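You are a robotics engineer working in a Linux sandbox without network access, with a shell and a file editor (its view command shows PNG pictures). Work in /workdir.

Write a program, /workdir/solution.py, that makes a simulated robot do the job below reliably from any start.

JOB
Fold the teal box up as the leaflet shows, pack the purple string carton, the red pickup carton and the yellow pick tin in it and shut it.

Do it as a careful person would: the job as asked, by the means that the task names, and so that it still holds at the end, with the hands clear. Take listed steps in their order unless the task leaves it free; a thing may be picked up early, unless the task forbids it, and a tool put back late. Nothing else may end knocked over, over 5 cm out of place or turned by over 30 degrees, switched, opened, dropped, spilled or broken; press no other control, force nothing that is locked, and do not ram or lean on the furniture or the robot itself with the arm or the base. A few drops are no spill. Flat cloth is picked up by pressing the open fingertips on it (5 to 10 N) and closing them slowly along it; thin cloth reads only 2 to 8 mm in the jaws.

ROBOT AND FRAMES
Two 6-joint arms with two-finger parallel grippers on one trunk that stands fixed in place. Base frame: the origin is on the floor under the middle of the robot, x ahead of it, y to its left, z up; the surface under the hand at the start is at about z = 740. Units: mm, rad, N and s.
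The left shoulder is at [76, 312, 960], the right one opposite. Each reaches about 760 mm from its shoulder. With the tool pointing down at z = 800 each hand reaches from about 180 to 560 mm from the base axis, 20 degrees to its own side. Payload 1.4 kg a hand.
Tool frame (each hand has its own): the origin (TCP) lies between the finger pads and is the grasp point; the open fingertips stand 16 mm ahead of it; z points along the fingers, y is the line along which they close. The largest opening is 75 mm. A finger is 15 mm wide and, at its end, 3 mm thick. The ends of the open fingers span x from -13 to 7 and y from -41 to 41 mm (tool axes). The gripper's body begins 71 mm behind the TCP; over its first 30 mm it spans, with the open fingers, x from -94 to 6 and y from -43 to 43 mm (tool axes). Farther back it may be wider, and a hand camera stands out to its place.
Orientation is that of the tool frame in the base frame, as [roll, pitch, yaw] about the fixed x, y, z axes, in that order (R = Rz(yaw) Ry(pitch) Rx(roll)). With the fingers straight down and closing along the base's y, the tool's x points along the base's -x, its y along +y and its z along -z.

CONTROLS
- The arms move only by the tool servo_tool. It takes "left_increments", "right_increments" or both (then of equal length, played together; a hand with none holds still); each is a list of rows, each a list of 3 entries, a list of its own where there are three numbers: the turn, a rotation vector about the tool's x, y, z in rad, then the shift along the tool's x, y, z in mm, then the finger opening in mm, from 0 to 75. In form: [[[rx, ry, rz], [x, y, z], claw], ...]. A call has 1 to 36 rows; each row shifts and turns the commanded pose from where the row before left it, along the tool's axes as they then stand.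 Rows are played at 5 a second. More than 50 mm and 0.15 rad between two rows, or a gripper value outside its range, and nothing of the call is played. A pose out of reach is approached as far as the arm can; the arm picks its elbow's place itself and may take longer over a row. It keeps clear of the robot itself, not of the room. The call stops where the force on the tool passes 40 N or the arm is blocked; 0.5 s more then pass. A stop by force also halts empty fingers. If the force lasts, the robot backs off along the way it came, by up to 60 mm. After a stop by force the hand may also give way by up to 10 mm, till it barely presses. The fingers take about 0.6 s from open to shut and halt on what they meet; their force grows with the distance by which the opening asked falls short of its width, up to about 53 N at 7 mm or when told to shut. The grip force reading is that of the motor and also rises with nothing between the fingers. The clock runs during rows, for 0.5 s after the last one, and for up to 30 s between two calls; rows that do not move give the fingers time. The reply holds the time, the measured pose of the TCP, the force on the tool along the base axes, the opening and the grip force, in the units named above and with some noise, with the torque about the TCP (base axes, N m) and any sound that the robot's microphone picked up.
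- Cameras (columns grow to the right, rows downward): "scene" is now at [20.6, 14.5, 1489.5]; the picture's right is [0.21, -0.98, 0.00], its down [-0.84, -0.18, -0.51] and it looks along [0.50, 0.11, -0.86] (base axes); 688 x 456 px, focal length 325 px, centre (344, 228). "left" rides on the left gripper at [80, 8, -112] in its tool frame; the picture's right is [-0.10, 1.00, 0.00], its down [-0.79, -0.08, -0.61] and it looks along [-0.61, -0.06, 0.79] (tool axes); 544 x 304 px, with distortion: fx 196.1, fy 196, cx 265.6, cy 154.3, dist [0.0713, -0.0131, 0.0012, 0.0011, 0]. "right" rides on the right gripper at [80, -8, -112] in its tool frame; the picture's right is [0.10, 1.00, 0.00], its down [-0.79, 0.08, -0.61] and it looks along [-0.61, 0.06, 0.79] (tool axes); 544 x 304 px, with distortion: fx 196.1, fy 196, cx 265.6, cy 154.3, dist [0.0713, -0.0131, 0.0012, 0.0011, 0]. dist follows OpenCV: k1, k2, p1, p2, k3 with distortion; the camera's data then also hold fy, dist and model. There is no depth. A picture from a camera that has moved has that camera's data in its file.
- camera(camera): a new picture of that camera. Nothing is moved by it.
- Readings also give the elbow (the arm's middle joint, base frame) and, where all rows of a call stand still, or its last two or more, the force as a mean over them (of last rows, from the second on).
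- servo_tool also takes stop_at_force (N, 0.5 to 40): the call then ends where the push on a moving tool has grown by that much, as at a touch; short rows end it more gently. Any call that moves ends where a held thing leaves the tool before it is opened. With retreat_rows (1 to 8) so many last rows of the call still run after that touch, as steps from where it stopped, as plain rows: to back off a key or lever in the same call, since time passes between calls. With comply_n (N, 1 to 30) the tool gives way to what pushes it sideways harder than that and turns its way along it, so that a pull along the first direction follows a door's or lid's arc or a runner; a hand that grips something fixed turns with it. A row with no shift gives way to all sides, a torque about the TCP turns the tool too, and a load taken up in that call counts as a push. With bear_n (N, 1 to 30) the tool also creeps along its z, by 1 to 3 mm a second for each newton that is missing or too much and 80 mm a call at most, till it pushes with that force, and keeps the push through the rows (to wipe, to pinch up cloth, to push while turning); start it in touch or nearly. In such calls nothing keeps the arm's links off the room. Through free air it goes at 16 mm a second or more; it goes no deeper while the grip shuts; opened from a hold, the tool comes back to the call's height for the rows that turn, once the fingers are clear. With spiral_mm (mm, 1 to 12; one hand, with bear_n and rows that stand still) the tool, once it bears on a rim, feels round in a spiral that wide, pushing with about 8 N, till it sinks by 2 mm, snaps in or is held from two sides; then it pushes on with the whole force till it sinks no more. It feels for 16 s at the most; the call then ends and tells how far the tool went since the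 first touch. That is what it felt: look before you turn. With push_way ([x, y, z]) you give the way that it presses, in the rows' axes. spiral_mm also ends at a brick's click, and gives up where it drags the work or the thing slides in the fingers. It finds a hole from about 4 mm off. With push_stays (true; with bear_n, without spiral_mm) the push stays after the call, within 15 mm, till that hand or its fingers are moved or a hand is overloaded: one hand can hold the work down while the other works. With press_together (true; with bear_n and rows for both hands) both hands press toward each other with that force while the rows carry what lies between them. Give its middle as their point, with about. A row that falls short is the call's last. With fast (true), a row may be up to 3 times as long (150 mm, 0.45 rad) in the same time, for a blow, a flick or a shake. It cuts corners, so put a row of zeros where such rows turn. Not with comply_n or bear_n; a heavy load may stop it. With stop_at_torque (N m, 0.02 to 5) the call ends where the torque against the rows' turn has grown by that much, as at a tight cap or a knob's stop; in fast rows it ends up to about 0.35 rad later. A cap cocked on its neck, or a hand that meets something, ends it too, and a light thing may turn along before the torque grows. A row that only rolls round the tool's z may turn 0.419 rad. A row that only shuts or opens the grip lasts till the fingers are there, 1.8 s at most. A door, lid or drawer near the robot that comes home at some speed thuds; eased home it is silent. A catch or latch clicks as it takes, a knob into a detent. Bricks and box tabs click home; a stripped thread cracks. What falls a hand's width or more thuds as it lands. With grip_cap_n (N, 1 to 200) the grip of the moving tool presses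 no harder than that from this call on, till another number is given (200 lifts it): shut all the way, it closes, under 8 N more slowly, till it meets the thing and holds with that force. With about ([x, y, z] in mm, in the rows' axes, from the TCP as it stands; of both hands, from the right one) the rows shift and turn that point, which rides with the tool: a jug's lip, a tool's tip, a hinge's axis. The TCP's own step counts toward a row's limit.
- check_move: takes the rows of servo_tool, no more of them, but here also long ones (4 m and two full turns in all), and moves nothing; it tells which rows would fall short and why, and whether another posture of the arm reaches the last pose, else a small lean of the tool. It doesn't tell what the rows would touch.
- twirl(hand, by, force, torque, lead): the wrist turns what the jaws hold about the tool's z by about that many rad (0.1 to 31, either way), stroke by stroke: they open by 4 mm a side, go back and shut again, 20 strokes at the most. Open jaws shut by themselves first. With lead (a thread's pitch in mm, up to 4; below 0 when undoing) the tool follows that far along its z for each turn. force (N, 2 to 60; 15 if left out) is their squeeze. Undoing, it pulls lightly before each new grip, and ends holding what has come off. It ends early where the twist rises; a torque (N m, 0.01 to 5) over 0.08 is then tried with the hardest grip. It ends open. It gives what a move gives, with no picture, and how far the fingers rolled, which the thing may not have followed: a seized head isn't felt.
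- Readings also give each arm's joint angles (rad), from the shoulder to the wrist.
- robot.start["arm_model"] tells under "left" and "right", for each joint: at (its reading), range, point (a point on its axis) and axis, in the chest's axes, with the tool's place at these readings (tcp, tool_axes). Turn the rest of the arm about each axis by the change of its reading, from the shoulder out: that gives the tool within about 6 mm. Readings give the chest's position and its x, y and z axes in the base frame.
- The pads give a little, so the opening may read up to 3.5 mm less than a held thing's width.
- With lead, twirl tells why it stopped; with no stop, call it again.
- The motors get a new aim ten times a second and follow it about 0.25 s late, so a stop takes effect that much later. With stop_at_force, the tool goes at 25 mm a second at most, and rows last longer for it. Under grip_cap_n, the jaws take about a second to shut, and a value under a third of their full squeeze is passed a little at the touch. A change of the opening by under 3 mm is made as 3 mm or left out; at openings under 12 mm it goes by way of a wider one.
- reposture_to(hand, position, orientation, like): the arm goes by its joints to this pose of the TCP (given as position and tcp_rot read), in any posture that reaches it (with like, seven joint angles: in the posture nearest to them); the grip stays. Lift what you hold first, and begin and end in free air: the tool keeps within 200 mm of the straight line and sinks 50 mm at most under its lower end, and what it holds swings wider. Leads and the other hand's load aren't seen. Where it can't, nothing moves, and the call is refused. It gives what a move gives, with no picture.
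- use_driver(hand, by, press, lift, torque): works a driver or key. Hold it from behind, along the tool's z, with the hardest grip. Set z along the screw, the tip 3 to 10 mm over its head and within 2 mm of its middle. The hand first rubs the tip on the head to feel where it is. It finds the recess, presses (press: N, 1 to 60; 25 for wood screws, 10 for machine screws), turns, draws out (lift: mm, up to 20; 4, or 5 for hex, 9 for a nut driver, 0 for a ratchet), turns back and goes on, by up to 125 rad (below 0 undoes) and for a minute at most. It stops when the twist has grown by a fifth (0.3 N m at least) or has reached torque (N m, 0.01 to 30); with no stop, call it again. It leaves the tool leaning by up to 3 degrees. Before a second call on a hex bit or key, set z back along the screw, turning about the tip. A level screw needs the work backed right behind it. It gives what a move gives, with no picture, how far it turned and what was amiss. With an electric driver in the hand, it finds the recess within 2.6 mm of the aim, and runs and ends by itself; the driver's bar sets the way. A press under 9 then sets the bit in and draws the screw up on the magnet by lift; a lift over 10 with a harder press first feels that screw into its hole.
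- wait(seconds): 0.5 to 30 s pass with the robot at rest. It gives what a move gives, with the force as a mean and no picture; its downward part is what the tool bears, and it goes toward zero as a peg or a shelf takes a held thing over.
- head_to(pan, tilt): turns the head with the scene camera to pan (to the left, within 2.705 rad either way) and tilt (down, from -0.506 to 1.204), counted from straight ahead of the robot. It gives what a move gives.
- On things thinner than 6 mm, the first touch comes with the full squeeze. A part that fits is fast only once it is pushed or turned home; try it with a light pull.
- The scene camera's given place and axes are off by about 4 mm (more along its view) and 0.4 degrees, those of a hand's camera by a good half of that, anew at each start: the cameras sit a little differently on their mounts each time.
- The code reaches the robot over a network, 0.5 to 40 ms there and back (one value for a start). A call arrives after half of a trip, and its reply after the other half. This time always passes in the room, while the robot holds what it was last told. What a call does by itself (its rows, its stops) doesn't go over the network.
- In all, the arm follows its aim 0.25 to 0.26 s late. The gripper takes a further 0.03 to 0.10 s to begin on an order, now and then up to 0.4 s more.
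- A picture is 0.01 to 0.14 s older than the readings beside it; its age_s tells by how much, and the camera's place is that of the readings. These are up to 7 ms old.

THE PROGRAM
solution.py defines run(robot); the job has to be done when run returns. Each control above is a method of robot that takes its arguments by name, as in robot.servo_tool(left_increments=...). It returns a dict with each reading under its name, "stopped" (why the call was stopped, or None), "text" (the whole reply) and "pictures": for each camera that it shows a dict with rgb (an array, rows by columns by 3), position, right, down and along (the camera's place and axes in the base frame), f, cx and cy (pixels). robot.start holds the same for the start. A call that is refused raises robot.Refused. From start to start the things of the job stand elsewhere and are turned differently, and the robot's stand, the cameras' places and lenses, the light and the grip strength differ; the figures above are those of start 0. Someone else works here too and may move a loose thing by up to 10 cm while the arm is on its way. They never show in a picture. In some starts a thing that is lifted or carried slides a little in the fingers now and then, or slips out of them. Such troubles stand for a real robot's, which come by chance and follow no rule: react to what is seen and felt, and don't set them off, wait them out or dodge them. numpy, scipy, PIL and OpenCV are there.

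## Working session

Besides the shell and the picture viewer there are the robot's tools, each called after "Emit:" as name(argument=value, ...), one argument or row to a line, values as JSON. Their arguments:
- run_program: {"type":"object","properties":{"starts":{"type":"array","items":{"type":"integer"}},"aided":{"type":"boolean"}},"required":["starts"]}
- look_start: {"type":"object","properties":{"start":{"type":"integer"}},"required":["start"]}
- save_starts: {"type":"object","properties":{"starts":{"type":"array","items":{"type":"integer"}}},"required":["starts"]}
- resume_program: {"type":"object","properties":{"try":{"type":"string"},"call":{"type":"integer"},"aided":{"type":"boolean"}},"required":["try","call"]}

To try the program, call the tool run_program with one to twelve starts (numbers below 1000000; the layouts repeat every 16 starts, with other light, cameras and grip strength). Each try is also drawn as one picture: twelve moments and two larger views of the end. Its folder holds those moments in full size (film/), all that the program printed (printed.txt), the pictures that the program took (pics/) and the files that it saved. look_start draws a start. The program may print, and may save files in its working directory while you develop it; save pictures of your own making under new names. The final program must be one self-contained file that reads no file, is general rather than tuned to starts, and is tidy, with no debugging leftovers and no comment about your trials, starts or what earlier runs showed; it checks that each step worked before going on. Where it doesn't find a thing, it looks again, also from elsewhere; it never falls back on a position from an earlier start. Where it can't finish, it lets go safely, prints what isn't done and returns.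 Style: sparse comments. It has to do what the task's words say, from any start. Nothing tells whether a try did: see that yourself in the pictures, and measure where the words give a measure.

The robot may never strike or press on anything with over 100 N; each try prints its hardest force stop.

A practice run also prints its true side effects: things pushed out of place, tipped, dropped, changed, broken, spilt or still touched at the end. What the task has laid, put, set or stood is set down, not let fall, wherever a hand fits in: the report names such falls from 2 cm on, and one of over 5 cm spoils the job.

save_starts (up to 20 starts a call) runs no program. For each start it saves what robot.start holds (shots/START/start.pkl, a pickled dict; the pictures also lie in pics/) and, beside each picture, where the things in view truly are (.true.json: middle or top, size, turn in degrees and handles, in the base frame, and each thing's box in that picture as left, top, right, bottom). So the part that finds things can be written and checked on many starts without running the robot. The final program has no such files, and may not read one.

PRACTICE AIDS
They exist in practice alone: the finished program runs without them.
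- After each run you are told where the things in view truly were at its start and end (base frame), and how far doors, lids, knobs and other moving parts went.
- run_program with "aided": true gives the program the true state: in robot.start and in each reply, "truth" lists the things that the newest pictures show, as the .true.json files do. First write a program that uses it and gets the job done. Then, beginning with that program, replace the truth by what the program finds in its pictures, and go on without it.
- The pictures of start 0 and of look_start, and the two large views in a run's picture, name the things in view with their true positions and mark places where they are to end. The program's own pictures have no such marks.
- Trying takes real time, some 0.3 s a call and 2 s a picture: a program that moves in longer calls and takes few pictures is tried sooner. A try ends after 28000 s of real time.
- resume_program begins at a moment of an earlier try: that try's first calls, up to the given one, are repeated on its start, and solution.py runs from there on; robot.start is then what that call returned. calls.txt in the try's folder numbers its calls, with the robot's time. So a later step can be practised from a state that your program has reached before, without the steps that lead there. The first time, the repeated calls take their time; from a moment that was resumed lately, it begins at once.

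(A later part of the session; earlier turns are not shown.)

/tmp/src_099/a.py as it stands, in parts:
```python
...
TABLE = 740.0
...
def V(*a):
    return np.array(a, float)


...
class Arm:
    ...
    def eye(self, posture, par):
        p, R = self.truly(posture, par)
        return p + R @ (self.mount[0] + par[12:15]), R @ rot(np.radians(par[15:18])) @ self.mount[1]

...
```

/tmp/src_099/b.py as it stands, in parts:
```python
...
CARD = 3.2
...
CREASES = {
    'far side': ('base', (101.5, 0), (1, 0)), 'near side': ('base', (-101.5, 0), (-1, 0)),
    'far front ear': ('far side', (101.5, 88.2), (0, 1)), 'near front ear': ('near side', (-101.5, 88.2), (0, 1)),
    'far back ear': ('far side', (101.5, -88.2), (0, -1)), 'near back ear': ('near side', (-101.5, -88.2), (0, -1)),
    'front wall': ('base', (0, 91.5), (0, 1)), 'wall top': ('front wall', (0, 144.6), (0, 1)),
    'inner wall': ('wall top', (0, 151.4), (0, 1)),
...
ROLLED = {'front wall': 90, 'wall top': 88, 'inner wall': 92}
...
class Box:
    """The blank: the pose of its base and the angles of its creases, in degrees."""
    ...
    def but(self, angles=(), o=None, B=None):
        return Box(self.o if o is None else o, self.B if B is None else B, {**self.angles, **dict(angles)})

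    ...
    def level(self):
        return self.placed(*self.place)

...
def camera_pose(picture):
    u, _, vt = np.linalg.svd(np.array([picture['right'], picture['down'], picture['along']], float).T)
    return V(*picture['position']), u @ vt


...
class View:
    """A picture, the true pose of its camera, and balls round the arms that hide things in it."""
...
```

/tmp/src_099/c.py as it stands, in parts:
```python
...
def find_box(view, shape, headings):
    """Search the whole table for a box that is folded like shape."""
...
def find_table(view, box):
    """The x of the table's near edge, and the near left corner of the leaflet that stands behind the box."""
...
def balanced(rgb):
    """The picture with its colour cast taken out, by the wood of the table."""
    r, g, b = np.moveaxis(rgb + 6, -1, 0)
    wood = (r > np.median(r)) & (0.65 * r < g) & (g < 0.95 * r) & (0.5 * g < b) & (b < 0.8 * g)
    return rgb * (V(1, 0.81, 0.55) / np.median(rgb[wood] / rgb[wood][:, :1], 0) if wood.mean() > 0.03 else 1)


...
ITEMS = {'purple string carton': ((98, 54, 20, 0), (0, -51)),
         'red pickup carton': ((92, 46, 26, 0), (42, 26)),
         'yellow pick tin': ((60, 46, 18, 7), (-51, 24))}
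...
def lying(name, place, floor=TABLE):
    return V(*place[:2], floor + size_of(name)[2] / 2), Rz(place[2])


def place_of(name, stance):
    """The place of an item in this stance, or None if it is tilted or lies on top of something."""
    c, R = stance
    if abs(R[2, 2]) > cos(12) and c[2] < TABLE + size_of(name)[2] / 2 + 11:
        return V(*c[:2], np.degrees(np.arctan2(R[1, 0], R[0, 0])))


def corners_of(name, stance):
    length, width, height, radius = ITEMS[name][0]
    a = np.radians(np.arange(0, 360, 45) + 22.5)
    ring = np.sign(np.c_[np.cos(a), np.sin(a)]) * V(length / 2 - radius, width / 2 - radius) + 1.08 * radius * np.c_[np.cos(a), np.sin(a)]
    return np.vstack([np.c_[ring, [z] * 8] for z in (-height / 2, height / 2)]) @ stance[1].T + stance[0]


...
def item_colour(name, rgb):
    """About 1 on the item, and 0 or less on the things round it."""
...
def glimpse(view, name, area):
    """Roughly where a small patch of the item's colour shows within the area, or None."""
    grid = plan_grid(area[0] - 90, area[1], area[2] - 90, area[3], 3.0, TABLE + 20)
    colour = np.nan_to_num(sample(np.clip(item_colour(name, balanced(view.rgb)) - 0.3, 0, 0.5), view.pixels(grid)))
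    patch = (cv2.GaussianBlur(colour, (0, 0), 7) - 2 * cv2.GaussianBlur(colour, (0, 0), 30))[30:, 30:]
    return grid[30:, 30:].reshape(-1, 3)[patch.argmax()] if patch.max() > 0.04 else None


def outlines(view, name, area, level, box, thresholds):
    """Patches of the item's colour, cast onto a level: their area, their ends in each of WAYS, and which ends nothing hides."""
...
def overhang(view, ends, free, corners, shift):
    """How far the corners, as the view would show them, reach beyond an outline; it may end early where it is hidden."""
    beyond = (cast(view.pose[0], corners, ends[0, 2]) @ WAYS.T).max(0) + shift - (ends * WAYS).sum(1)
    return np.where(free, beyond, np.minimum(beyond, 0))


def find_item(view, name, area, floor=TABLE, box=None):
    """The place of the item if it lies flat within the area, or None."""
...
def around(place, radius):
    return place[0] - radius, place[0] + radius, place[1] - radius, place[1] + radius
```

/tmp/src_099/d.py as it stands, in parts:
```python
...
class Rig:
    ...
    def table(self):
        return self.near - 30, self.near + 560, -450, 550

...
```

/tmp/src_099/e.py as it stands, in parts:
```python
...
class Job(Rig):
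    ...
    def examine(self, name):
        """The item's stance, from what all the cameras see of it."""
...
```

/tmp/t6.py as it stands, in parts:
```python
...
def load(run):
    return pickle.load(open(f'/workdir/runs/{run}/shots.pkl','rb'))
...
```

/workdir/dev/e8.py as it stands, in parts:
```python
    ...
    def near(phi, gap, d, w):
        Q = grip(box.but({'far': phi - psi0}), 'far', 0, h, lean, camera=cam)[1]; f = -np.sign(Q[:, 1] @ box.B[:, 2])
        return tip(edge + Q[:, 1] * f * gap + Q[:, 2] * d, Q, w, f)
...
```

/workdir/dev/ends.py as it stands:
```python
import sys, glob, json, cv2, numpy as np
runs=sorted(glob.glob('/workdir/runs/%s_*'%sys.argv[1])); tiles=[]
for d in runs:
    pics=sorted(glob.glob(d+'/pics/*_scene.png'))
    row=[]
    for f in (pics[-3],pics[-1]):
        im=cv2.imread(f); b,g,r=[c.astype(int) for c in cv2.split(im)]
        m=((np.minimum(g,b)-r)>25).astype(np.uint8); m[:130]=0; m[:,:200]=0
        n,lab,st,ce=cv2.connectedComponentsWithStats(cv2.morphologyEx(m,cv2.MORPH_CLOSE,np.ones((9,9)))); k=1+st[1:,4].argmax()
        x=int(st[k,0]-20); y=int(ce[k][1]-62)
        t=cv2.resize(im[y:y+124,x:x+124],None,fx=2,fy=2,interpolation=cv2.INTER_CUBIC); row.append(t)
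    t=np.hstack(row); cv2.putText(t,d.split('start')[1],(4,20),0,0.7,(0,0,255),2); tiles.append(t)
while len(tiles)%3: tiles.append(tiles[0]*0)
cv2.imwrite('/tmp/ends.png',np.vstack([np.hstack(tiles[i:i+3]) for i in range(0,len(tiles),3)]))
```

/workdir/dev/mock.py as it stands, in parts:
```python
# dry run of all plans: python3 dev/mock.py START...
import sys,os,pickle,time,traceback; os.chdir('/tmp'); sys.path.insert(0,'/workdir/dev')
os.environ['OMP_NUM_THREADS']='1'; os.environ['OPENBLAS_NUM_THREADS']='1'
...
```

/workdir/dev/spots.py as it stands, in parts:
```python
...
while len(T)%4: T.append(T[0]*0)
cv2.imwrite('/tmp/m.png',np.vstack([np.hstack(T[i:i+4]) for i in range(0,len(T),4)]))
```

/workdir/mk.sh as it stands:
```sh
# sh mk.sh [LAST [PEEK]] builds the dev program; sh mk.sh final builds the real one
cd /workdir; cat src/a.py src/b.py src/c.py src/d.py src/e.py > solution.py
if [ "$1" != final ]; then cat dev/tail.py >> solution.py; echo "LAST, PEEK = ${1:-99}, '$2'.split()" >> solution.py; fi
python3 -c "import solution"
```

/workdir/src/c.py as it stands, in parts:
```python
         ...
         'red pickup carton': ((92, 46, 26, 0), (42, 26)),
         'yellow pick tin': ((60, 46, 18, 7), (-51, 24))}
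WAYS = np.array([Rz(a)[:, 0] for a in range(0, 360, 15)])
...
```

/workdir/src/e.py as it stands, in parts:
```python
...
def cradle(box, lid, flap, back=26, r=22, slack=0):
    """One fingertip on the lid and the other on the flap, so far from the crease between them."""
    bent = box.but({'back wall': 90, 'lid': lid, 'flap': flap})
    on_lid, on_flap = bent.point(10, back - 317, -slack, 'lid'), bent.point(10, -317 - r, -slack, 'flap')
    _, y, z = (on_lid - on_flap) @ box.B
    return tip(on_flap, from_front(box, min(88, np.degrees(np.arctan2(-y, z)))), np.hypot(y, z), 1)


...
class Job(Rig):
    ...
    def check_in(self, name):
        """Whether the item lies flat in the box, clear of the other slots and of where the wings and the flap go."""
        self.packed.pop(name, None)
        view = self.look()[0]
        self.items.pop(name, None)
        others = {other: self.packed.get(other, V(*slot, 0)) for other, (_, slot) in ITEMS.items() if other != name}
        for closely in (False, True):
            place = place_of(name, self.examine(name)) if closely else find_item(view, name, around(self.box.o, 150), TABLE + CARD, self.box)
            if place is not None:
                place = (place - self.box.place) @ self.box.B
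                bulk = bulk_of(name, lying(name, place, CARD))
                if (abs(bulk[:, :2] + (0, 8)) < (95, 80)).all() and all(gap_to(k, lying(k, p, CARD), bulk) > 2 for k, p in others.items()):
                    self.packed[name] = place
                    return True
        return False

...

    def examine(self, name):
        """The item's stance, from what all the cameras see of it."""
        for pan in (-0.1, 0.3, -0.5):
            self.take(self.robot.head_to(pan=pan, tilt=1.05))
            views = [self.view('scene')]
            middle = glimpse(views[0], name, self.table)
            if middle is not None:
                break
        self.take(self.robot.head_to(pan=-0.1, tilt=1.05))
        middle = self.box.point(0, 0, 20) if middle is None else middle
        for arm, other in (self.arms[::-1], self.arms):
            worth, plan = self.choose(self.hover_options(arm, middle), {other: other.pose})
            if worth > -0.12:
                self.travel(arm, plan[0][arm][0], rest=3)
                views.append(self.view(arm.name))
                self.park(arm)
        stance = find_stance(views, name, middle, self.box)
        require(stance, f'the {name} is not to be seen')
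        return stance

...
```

```bash
cd /workdir; cat > /tmp/t1.py <<'E'
import sys, glob, json, cv2, numpy as np
sys.path.insert(0,'/workdir'); from solution import *
d='/workdir/runs/099_start131/pics/'
def view(f):
    p=json.load(open(d+f+'.json')); p['rgb']=cv2.imread(d+f+'.png')[...,::-1].copy()
    return View(p,camera_pose(p),np.array([[0,0,0,1.]]))
v0=view('005_scene'); b0=find_box(v0,Box(np.zeros(3),np.eye(3)),range(-60,61,4)).level(); near=find_table(v0,b0); print(near)
name='yellow pick tin'
v=view('365_scene')
box=b0.but({**{k:89 for k in CREASES},**ROLLED,'back wall':3,'lid':0})
box=find_box(v,box,np.arange(-40,21,4)).level(); print(box.place)
for share,ends,free in outlines(v,name,around(box.o,150),TABLE+CARD+18,box,(0.25,0.45,0.65)):
    print(round(share,2),ends.mean(0).round(),free.sum())
    if 0.5<share<2.2:
        def misfit(x): return overhang(v, ends, free, corners_of(name, lying(name, x, TABLE+CARD)), x[3])
        for heading in (0,45,90,135):
            x = least_squares(lambda x: np.r_[misfit(x), x[3]], V(*ends.mean(0)[:2], heading, 0), loss='soft_l1', ftol=1e-3).x
            print('   ',x.round(1),abs(misfit(x)).sum() / free.sum() + 0.3 * abs(x[3]) + 0.02 * (~free).sum())
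print(find_item(v,name,around(box.o,150),TABLE+CARD,box))
v=view('367_scene'); T=near[0]-30,near[0]+560,-450,550
print(glimpse(v,name,T))
c=item_colour(name,balanced(v.rgb))
cv2.imwrite('/tmp/m.png',cv2.resize(np.vstack([v.rgb[...,::-1].astype(np.uint8),np.repeat((np.clip(c,0,1)*255).astype(np.uint8)[...,None],3,2)]),None,fx=1.3,fy=1.3))
E
python3 /tmp/t1.py
```

```text
(np.float64(195.66344510960246), array([582.        ,  33.16375721]))
[ 405.25119199 -117.29775737  -20.80068703]
0.9 [359. -78. 761.] 20
    [362.9 -78.3 -13.8  -5. ] 3.1131677743053223
    [363.  -78.6  55.1  -5.6] 5.168197365344112
    [363.1 -78.3  94.1  -5.1] 5.3848549800895595
    [363.  -78.4 159.1  -4.9] 2.668227201713016
0.74 [359. -78. 761.] 18
    [359.9 -79.2  15.3  -5.3] 5.785762915088708
    [361.8 -79.4  58.5  -6.1] 5.320878825568676
    [361.7 -79.1  91.8  -7.1] 6.522548170021114
    [361.4 -78.9 167.8  -6.1] 3.335795557804479
0.62 [360. -78. 761.] 24
    [364.1 -78.7 -14.1  -9.5] 4.286658075099256
    [364.1 -78.6  58.4  -9.7] 5.33011542623063
    [364.1 -78.9  70.6  -9.4] 5.233427169808001
    [364.1 -78.8 159.3  -9.6] 4.124154359796116
None
[165.66344511 549.         760.        ]
```

View /tmp/m.png

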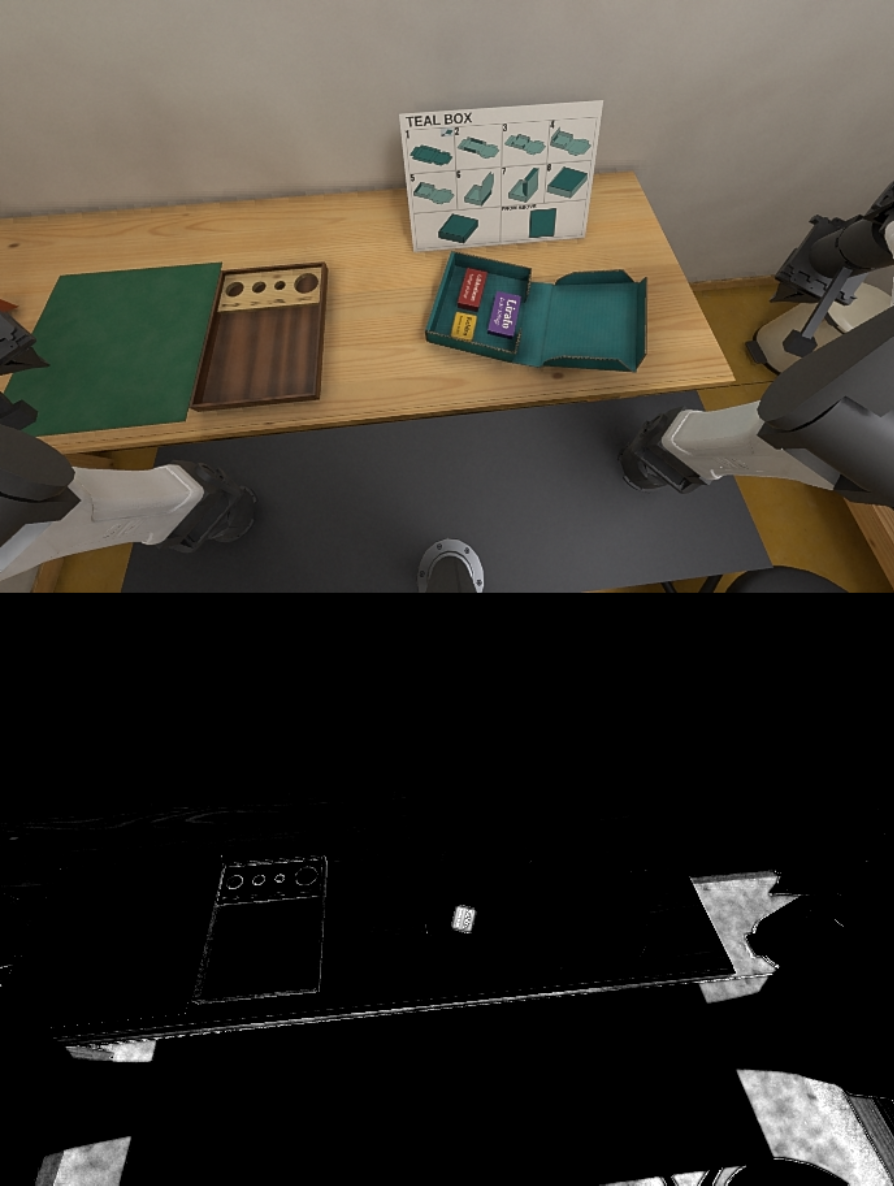

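```bash
cd /workdir; grep -n "\.table\b\|def table\|self.end" src/*.py; sed -n 190,235p src/d.py; for d in runs/099_* runs/096_*; do echo $d $(grep -c head_to $d/calls.txt); done
```

```text
src/d.py:19:        self.near, self.end, self.leaflet = 0, -1000, V(1000, 0)
src/d.py:203:    def table(self):
src/d.py:210:            place = find_item(view, name, self.table)
src/d.py:212:                middle = glimpse(view, name, (self.near + 20, *self.table[1:]))
src/e.py:110:        self.end = self.box.cloud()[:, 1].min()
src/e.py:315:                   (end[:, 0].mean() - self.near + 5) / 300, (way[-1].point(0, -150)[1] - self.end) / 300)
src/e.py:796:            place = find_item(view, name, self.table, box=self.box)
src/e.py:854:            middle = glimpse(views[0], name, self.table)
        for shape, enough in zip(shapes, (0.55, 0.42, 0.42)):
            if trust(views, box) < enough and not lifted:
                found = find_box(views[0], shape, guess.place[2] + np.arange(-60, 61, 4))
                box = max(box, locate(views, found.level(), spread, doubts), key=lambda b: merit(views, b))
        if trust(views, box) < 0.42:
            raise Setback('the box cannot be made out')
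        box = guess.but({crease: box.angles[crease] for crease in doubts}, box.o, box.B)
        self.box = box if lifted else box.level()
        self.doubts = {}
        self.find_items(views[0])
        return views

    @property
    def table(self):
        return self.near - 30, self.near + 560, -450, 550

    def find_items(self, view):
        """Note where the loose items lie, and which have strayed, flat or not, onto the part of the table that the folding needs."""
        self.strays = []
        for name in (name for name in ITEMS if name not in self.packed):
            place = find_item(view, name, self.table)
            if place is None:
                middle = glimpse(view, name, (self.near + 20, *self.table[1:]))
                if middle is None:
                    continue
                place = V(*middle[:2], 0)
                self.items.setdefault(name, place)
            else:
                self.items[name] = place
            if (corners_of(name, lying(name, place))[:, :2] < (self.near + 290, -60)).all(1).any():
                self.strays.append(name)


def row_count(a, b, step, turn):
    return int(max(1, np.ceil(max(np.linalg.norm(b[0] - a[0]) / step, np.linalg.norm(unrot(a[1].T @ b[1])) / turn) - 0.01)))


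def increments(start, path):
    return [[unrot(Q.T @ R).tolist(), (Q.T @ (p - q)).tolist(), float(np.clip(opening, 0, OPEN))]
            for (q, Q, _), (p, R, opening) in zip([start] + path, path)]
runs/099_start117 5
runs/099_start118 5
runs/099_start119 1
runs/099_start120 9
runs/099_start121 1
runs/099_start122 1
runs/099_start123 1
runs/099_start124 1
runs/099_start125 1
runs/099_start126 1
runs/099_start131 11
runs/099_start132 3
runs/096_start105 3
runs/096_start106 7
runs/096_start107 1
runs/096_start108 1
runs/096_start109 1
runs/096_start110 1
runs/096_start111 1
runs/096_start112 1
runs/096_start113 1
runs/096_start114 1
runs/096_start115 1
runs/096_start116 7
```

```bash
cd /workdir; python3 dev/ends.py 099
```

```text
(no output)
```

View /tmp/ends.png

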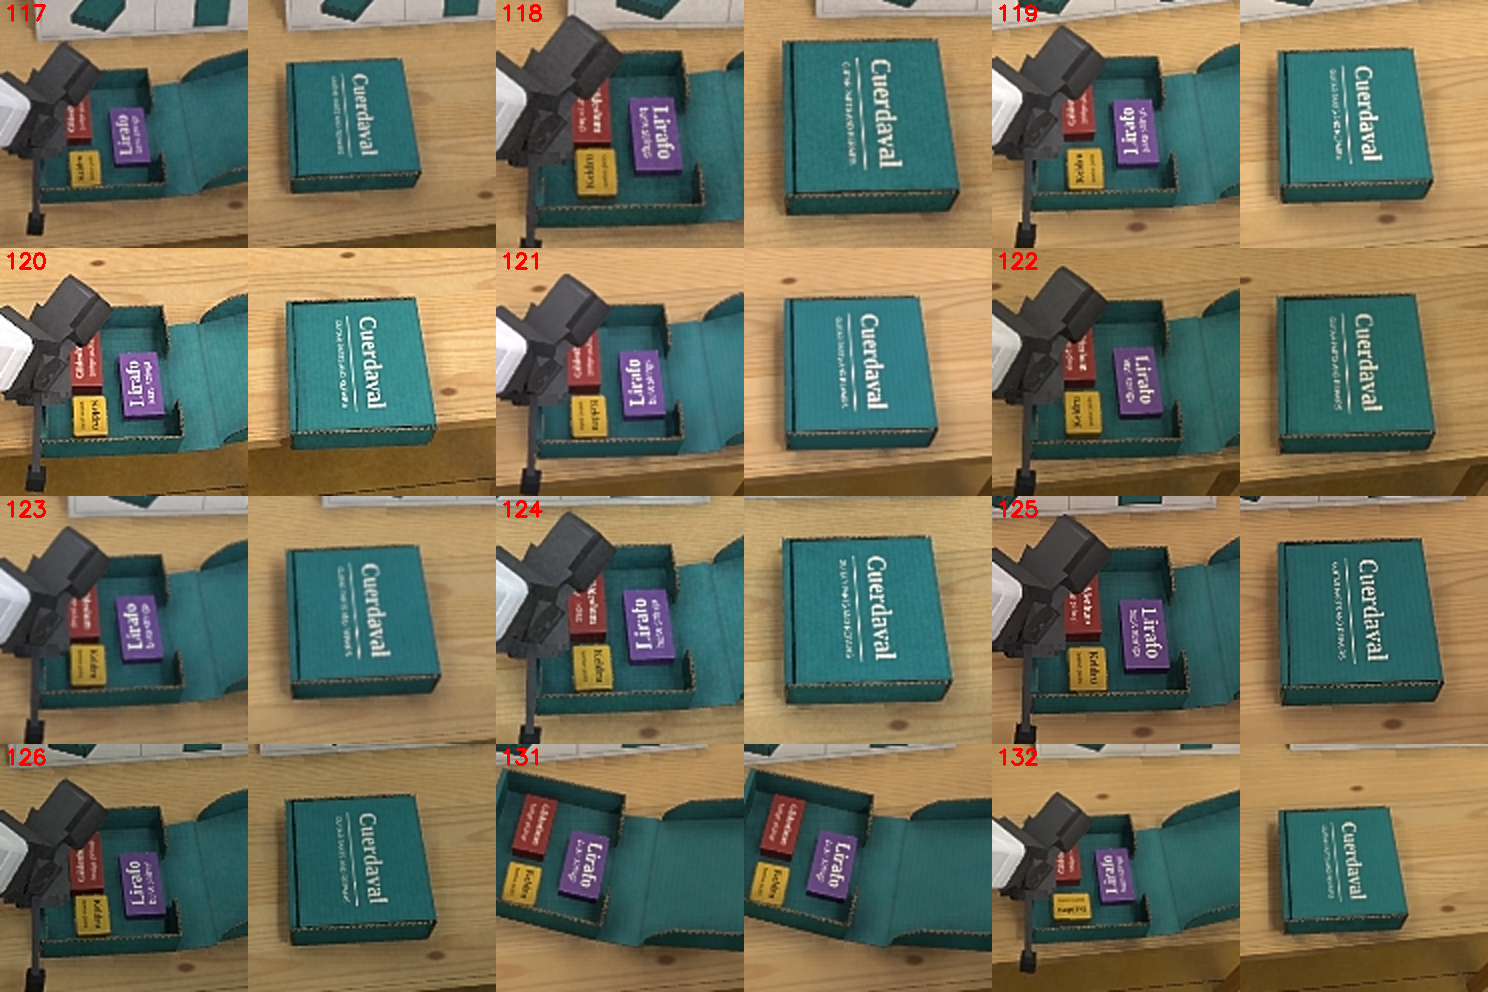

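```bash
cd /workdir; python3 - <<'E'
import sys
sys.path.insert(0,'/workdir/dev'); from sub import *
sub('d',"""        return self.near - 30, self.near + 560, -450, 550
""","""        return self.near - 30, self.near + 560, -450, 550

    @property
    def inner_table(self):
        \"\"\"The table without its rim, past which a floor of an item's colour may show.\"\"\"
        return self.near + 20, *self.table[1:]
""","glimpse(view, name, (self.near + 20, *self.table[1:]))","glimpse(view, name, self.inner_table)")
sub('e',"""        for closely in (False, True):
            place = place_of(name, self.examine(name)) if closely else find_item(view, name, around(self.box.o, 150), TABLE + CARD, self.box)
""","""        for closely in (False, True):
            if closely:
                place = place_of(name, self.examine(name, glimpse(view, name, around(self.box.o, 90))))
            else:
                place = find_item(view, name, around(self.box.o, 150), TABLE + CARD, self.box)
""","""    def examine(self, name):""","""    def examine(self, name, middle=None):""",
"""            middle = glimpse(views[0], name, self.table)
""","""            middle = glimpse(views[0], name, self.inner_table) if middle is None else middle
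""")
E
sh mk.sh final; python3 -c "import solution"; cat > /tmp/t2.py <<'E'
import sys, glob, json, cv2, numpy as np
sys.path.insert(0,'/workdir'); from solution import *
def view(f):
    p=json.load(open(f[:-3]+'json')); p['rgb']=cv2.imread(f)[...,::-1].copy()
    return View(p,camera_pose(p),np.array([[0,0,0,1.]]))
d=sys.argv[1]; S=sorted(glob.glob(d+'/pics/*scene.png'))
v0=view(S[1]); b0=find_box(v0,Box(np.zeros(3),np.eye(3)),range(-60,61,4)).level(); near=find_table(v0,b0)[0]
inner=near+20,near+560,-450,550; out=[d[-3:],int(near)]
# on the table: glimpse against the fit
for name in ITEMS:
    p=find_item(v0,name,(near-30,*inner[1:])); g=glimpse(v0,name,inner)
    out.append(None if p is None or g is None else int(np.linalg.norm(p[:2]-g[:2])))
# the picture after the last placing
L=sorted(glob.glob(d+'/pics/*left.png')); shape=b0.but({**{k:89 for k in CREASES},**ROLLED,'back wall':3,'lid':0})
name='yellow pick tin'
for f in S[-9:-3]:
    v=view(f); box=find_box(v,shape,np.arange(-40,1,4)).level()
    g=glimpse(v,name,around(box.o,90))
    if g is None: out.append('-'); continue
    best=(9,0)
    for share,ends,free in outlines(v,name,around(box.o,150),TABLE+CARD+18,box,(0.25,0.45,0.65)):
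        if 0.5<share<2.2 and free.sum()>=9:
            def misfit(x): return overhang(v, ends, free, corners_of(name, lying(name, x, TABLE+CARD)), x[3])
            for heading in (0,45,90,135):
                x = least_squares(lambda x: np.r_[misfit(x), x[3]], V(*ends.mean(0)[:2], heading, 0), loss='soft_l1', ftol=1e-3).x
                best=min(best,(round(abs(misfit(x)).sum() / free.sum() + 0.3 * abs(x[3]) + 0.02 * (~free).sum(),2),round(x[3],1)))
    g2=glimpse(v,name,inner)
    out.append((f[-13:-10],*map(float,best),[int(a) for a in ((g-box.o)@box.B)[:2]],int(np.linalg.norm(g-g2))))
    break
print(*out)
E
nproc; time (ls -d runs/099_* runs/096_* | OMP_NUM_THREADS=1 OPENBLAS_NUM_THREADS=1 xargs -P 6 -n 1 timeout 150 python3 /tmp/t2.py | sort)
```

```text
2
105 295 7 5 6 - - - - ('356', 2.53, -4.1, [-47, 28], 0)
106 300 8 11 6 - - - - - ('429', 1.67, -2.7, [-42, 23], 2)
107 264 7 6 7 - - - - - ('350', 2.06, -2.3, [-49, 23], 2)
108 251 4 7 7 - - - - - ('339', 1.74, -3.3, [-49, 20], 0)
109 248 6 13 6 - - - - - ('354', 2.08, -3.2, [-51, 19], 1)
110 259 9 6 7 - - - - - ('349', 1.63, -2.1, [-43, 27], 2)
111 305 12 3 10 - - - - - ('362', 1.94, -3.4, [-45, 23], 1)
112 302 7 13 6 - - - - - ('367', 1.73, -2.4, [-39, 20], 0)
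113 305 6 8 8 - - - - - ('332', 0.99, -0.6, [-35, 23], 0)
114 242 15 23 0 - - - - - ('371', 1.65, -3.2, [-47, 24], 0)
115 196 4 6 1 - - - - - ('356', 1.98, -3.0, [-50, 31], 0)
116 296 9 2 5 - - - - - ('418', 2.02, -3.8, [-40, 23], 1)
117 248 10 19 4 - - - ('376', 2.83, -5.5, [-49, 29], 1)
118 198 6 6 4 - - - - - ('371', 1.43, -2.0, [-42, 19], 2)
119 245 13 14 6 - - - - - ('348', 1.91, -3.8, [-48, 26], 3)
120 346 6 5 7 - - - - - -
121 296 7 6 6 - - - - - ('355', 1.74, -3.4, [-46, 29], 0)
122 295 10 12 7 - - - - - ('355', 1.66, -2.9, [-40, 28], 2)
123 250 14 9 7 - - - - ('365', 1.17, -2.0, [-44, 25], 1)
124 246 11 1 6 - - - - ('332', 1.34, -2.4, [-49, 20], 2)
125 247 4 13 7 - - - - - ('343', 2.69, -4.1, [-53, 21], 1)
126 250 6 4 6 - - - - ('346', 1.3, -1.7, [-49, 19], 1)
131 195 5 16 2 ('381', 2.7, -5.0, [-54, 24], 0)
132 302 9 3 6 - - - - ('374', 2.25, -4.3, [-43, 30], 1)
real	2m36.030s
user	5m1.646s
sys	0m4.109s
```

```bash
cd /workdir; rm -rf /tmp/src_fix; cp -r src /tmp/src_fix; cp solution.py /tmp/solution_fix.py; diff /tmp/solution_099.py solution.py
```

```text
966a967,971
>     @property
>     def inner_table(self):
>         """The table without its rim, past which a floor of an item's colour may show."""
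>         return self.near + 20, *self.table[1:]
> 
973c978
<                 middle = glimpse(view, name, (self.near + 20, *self.table[1:]))
---
>                 middle = glimpse(view, name, self.inner_table)
1752c1757,1760
<             place = place_of(name, self.examine(name)) if closely else find_item(view, name, around(self.box.o, 150), TABLE + CARD, self.box)
---
>             if closely:
>                 place = place_of(name, self.examine(name, glimpse(view, name, around(self.box.o, 90))))
>             else:
>                 place = find_item(view, name, around(self.box.o, 150), TABLE + CARD, self.box)
1839c1847
<     def examine(self, name):
---
>     def examine(self, name, middle=None):
1844c1852
<             middle = glimpse(views[0], name, self.table)
---
>             middle = glimpse(views[0], name, self.inner_table) if middle is None else middle
```

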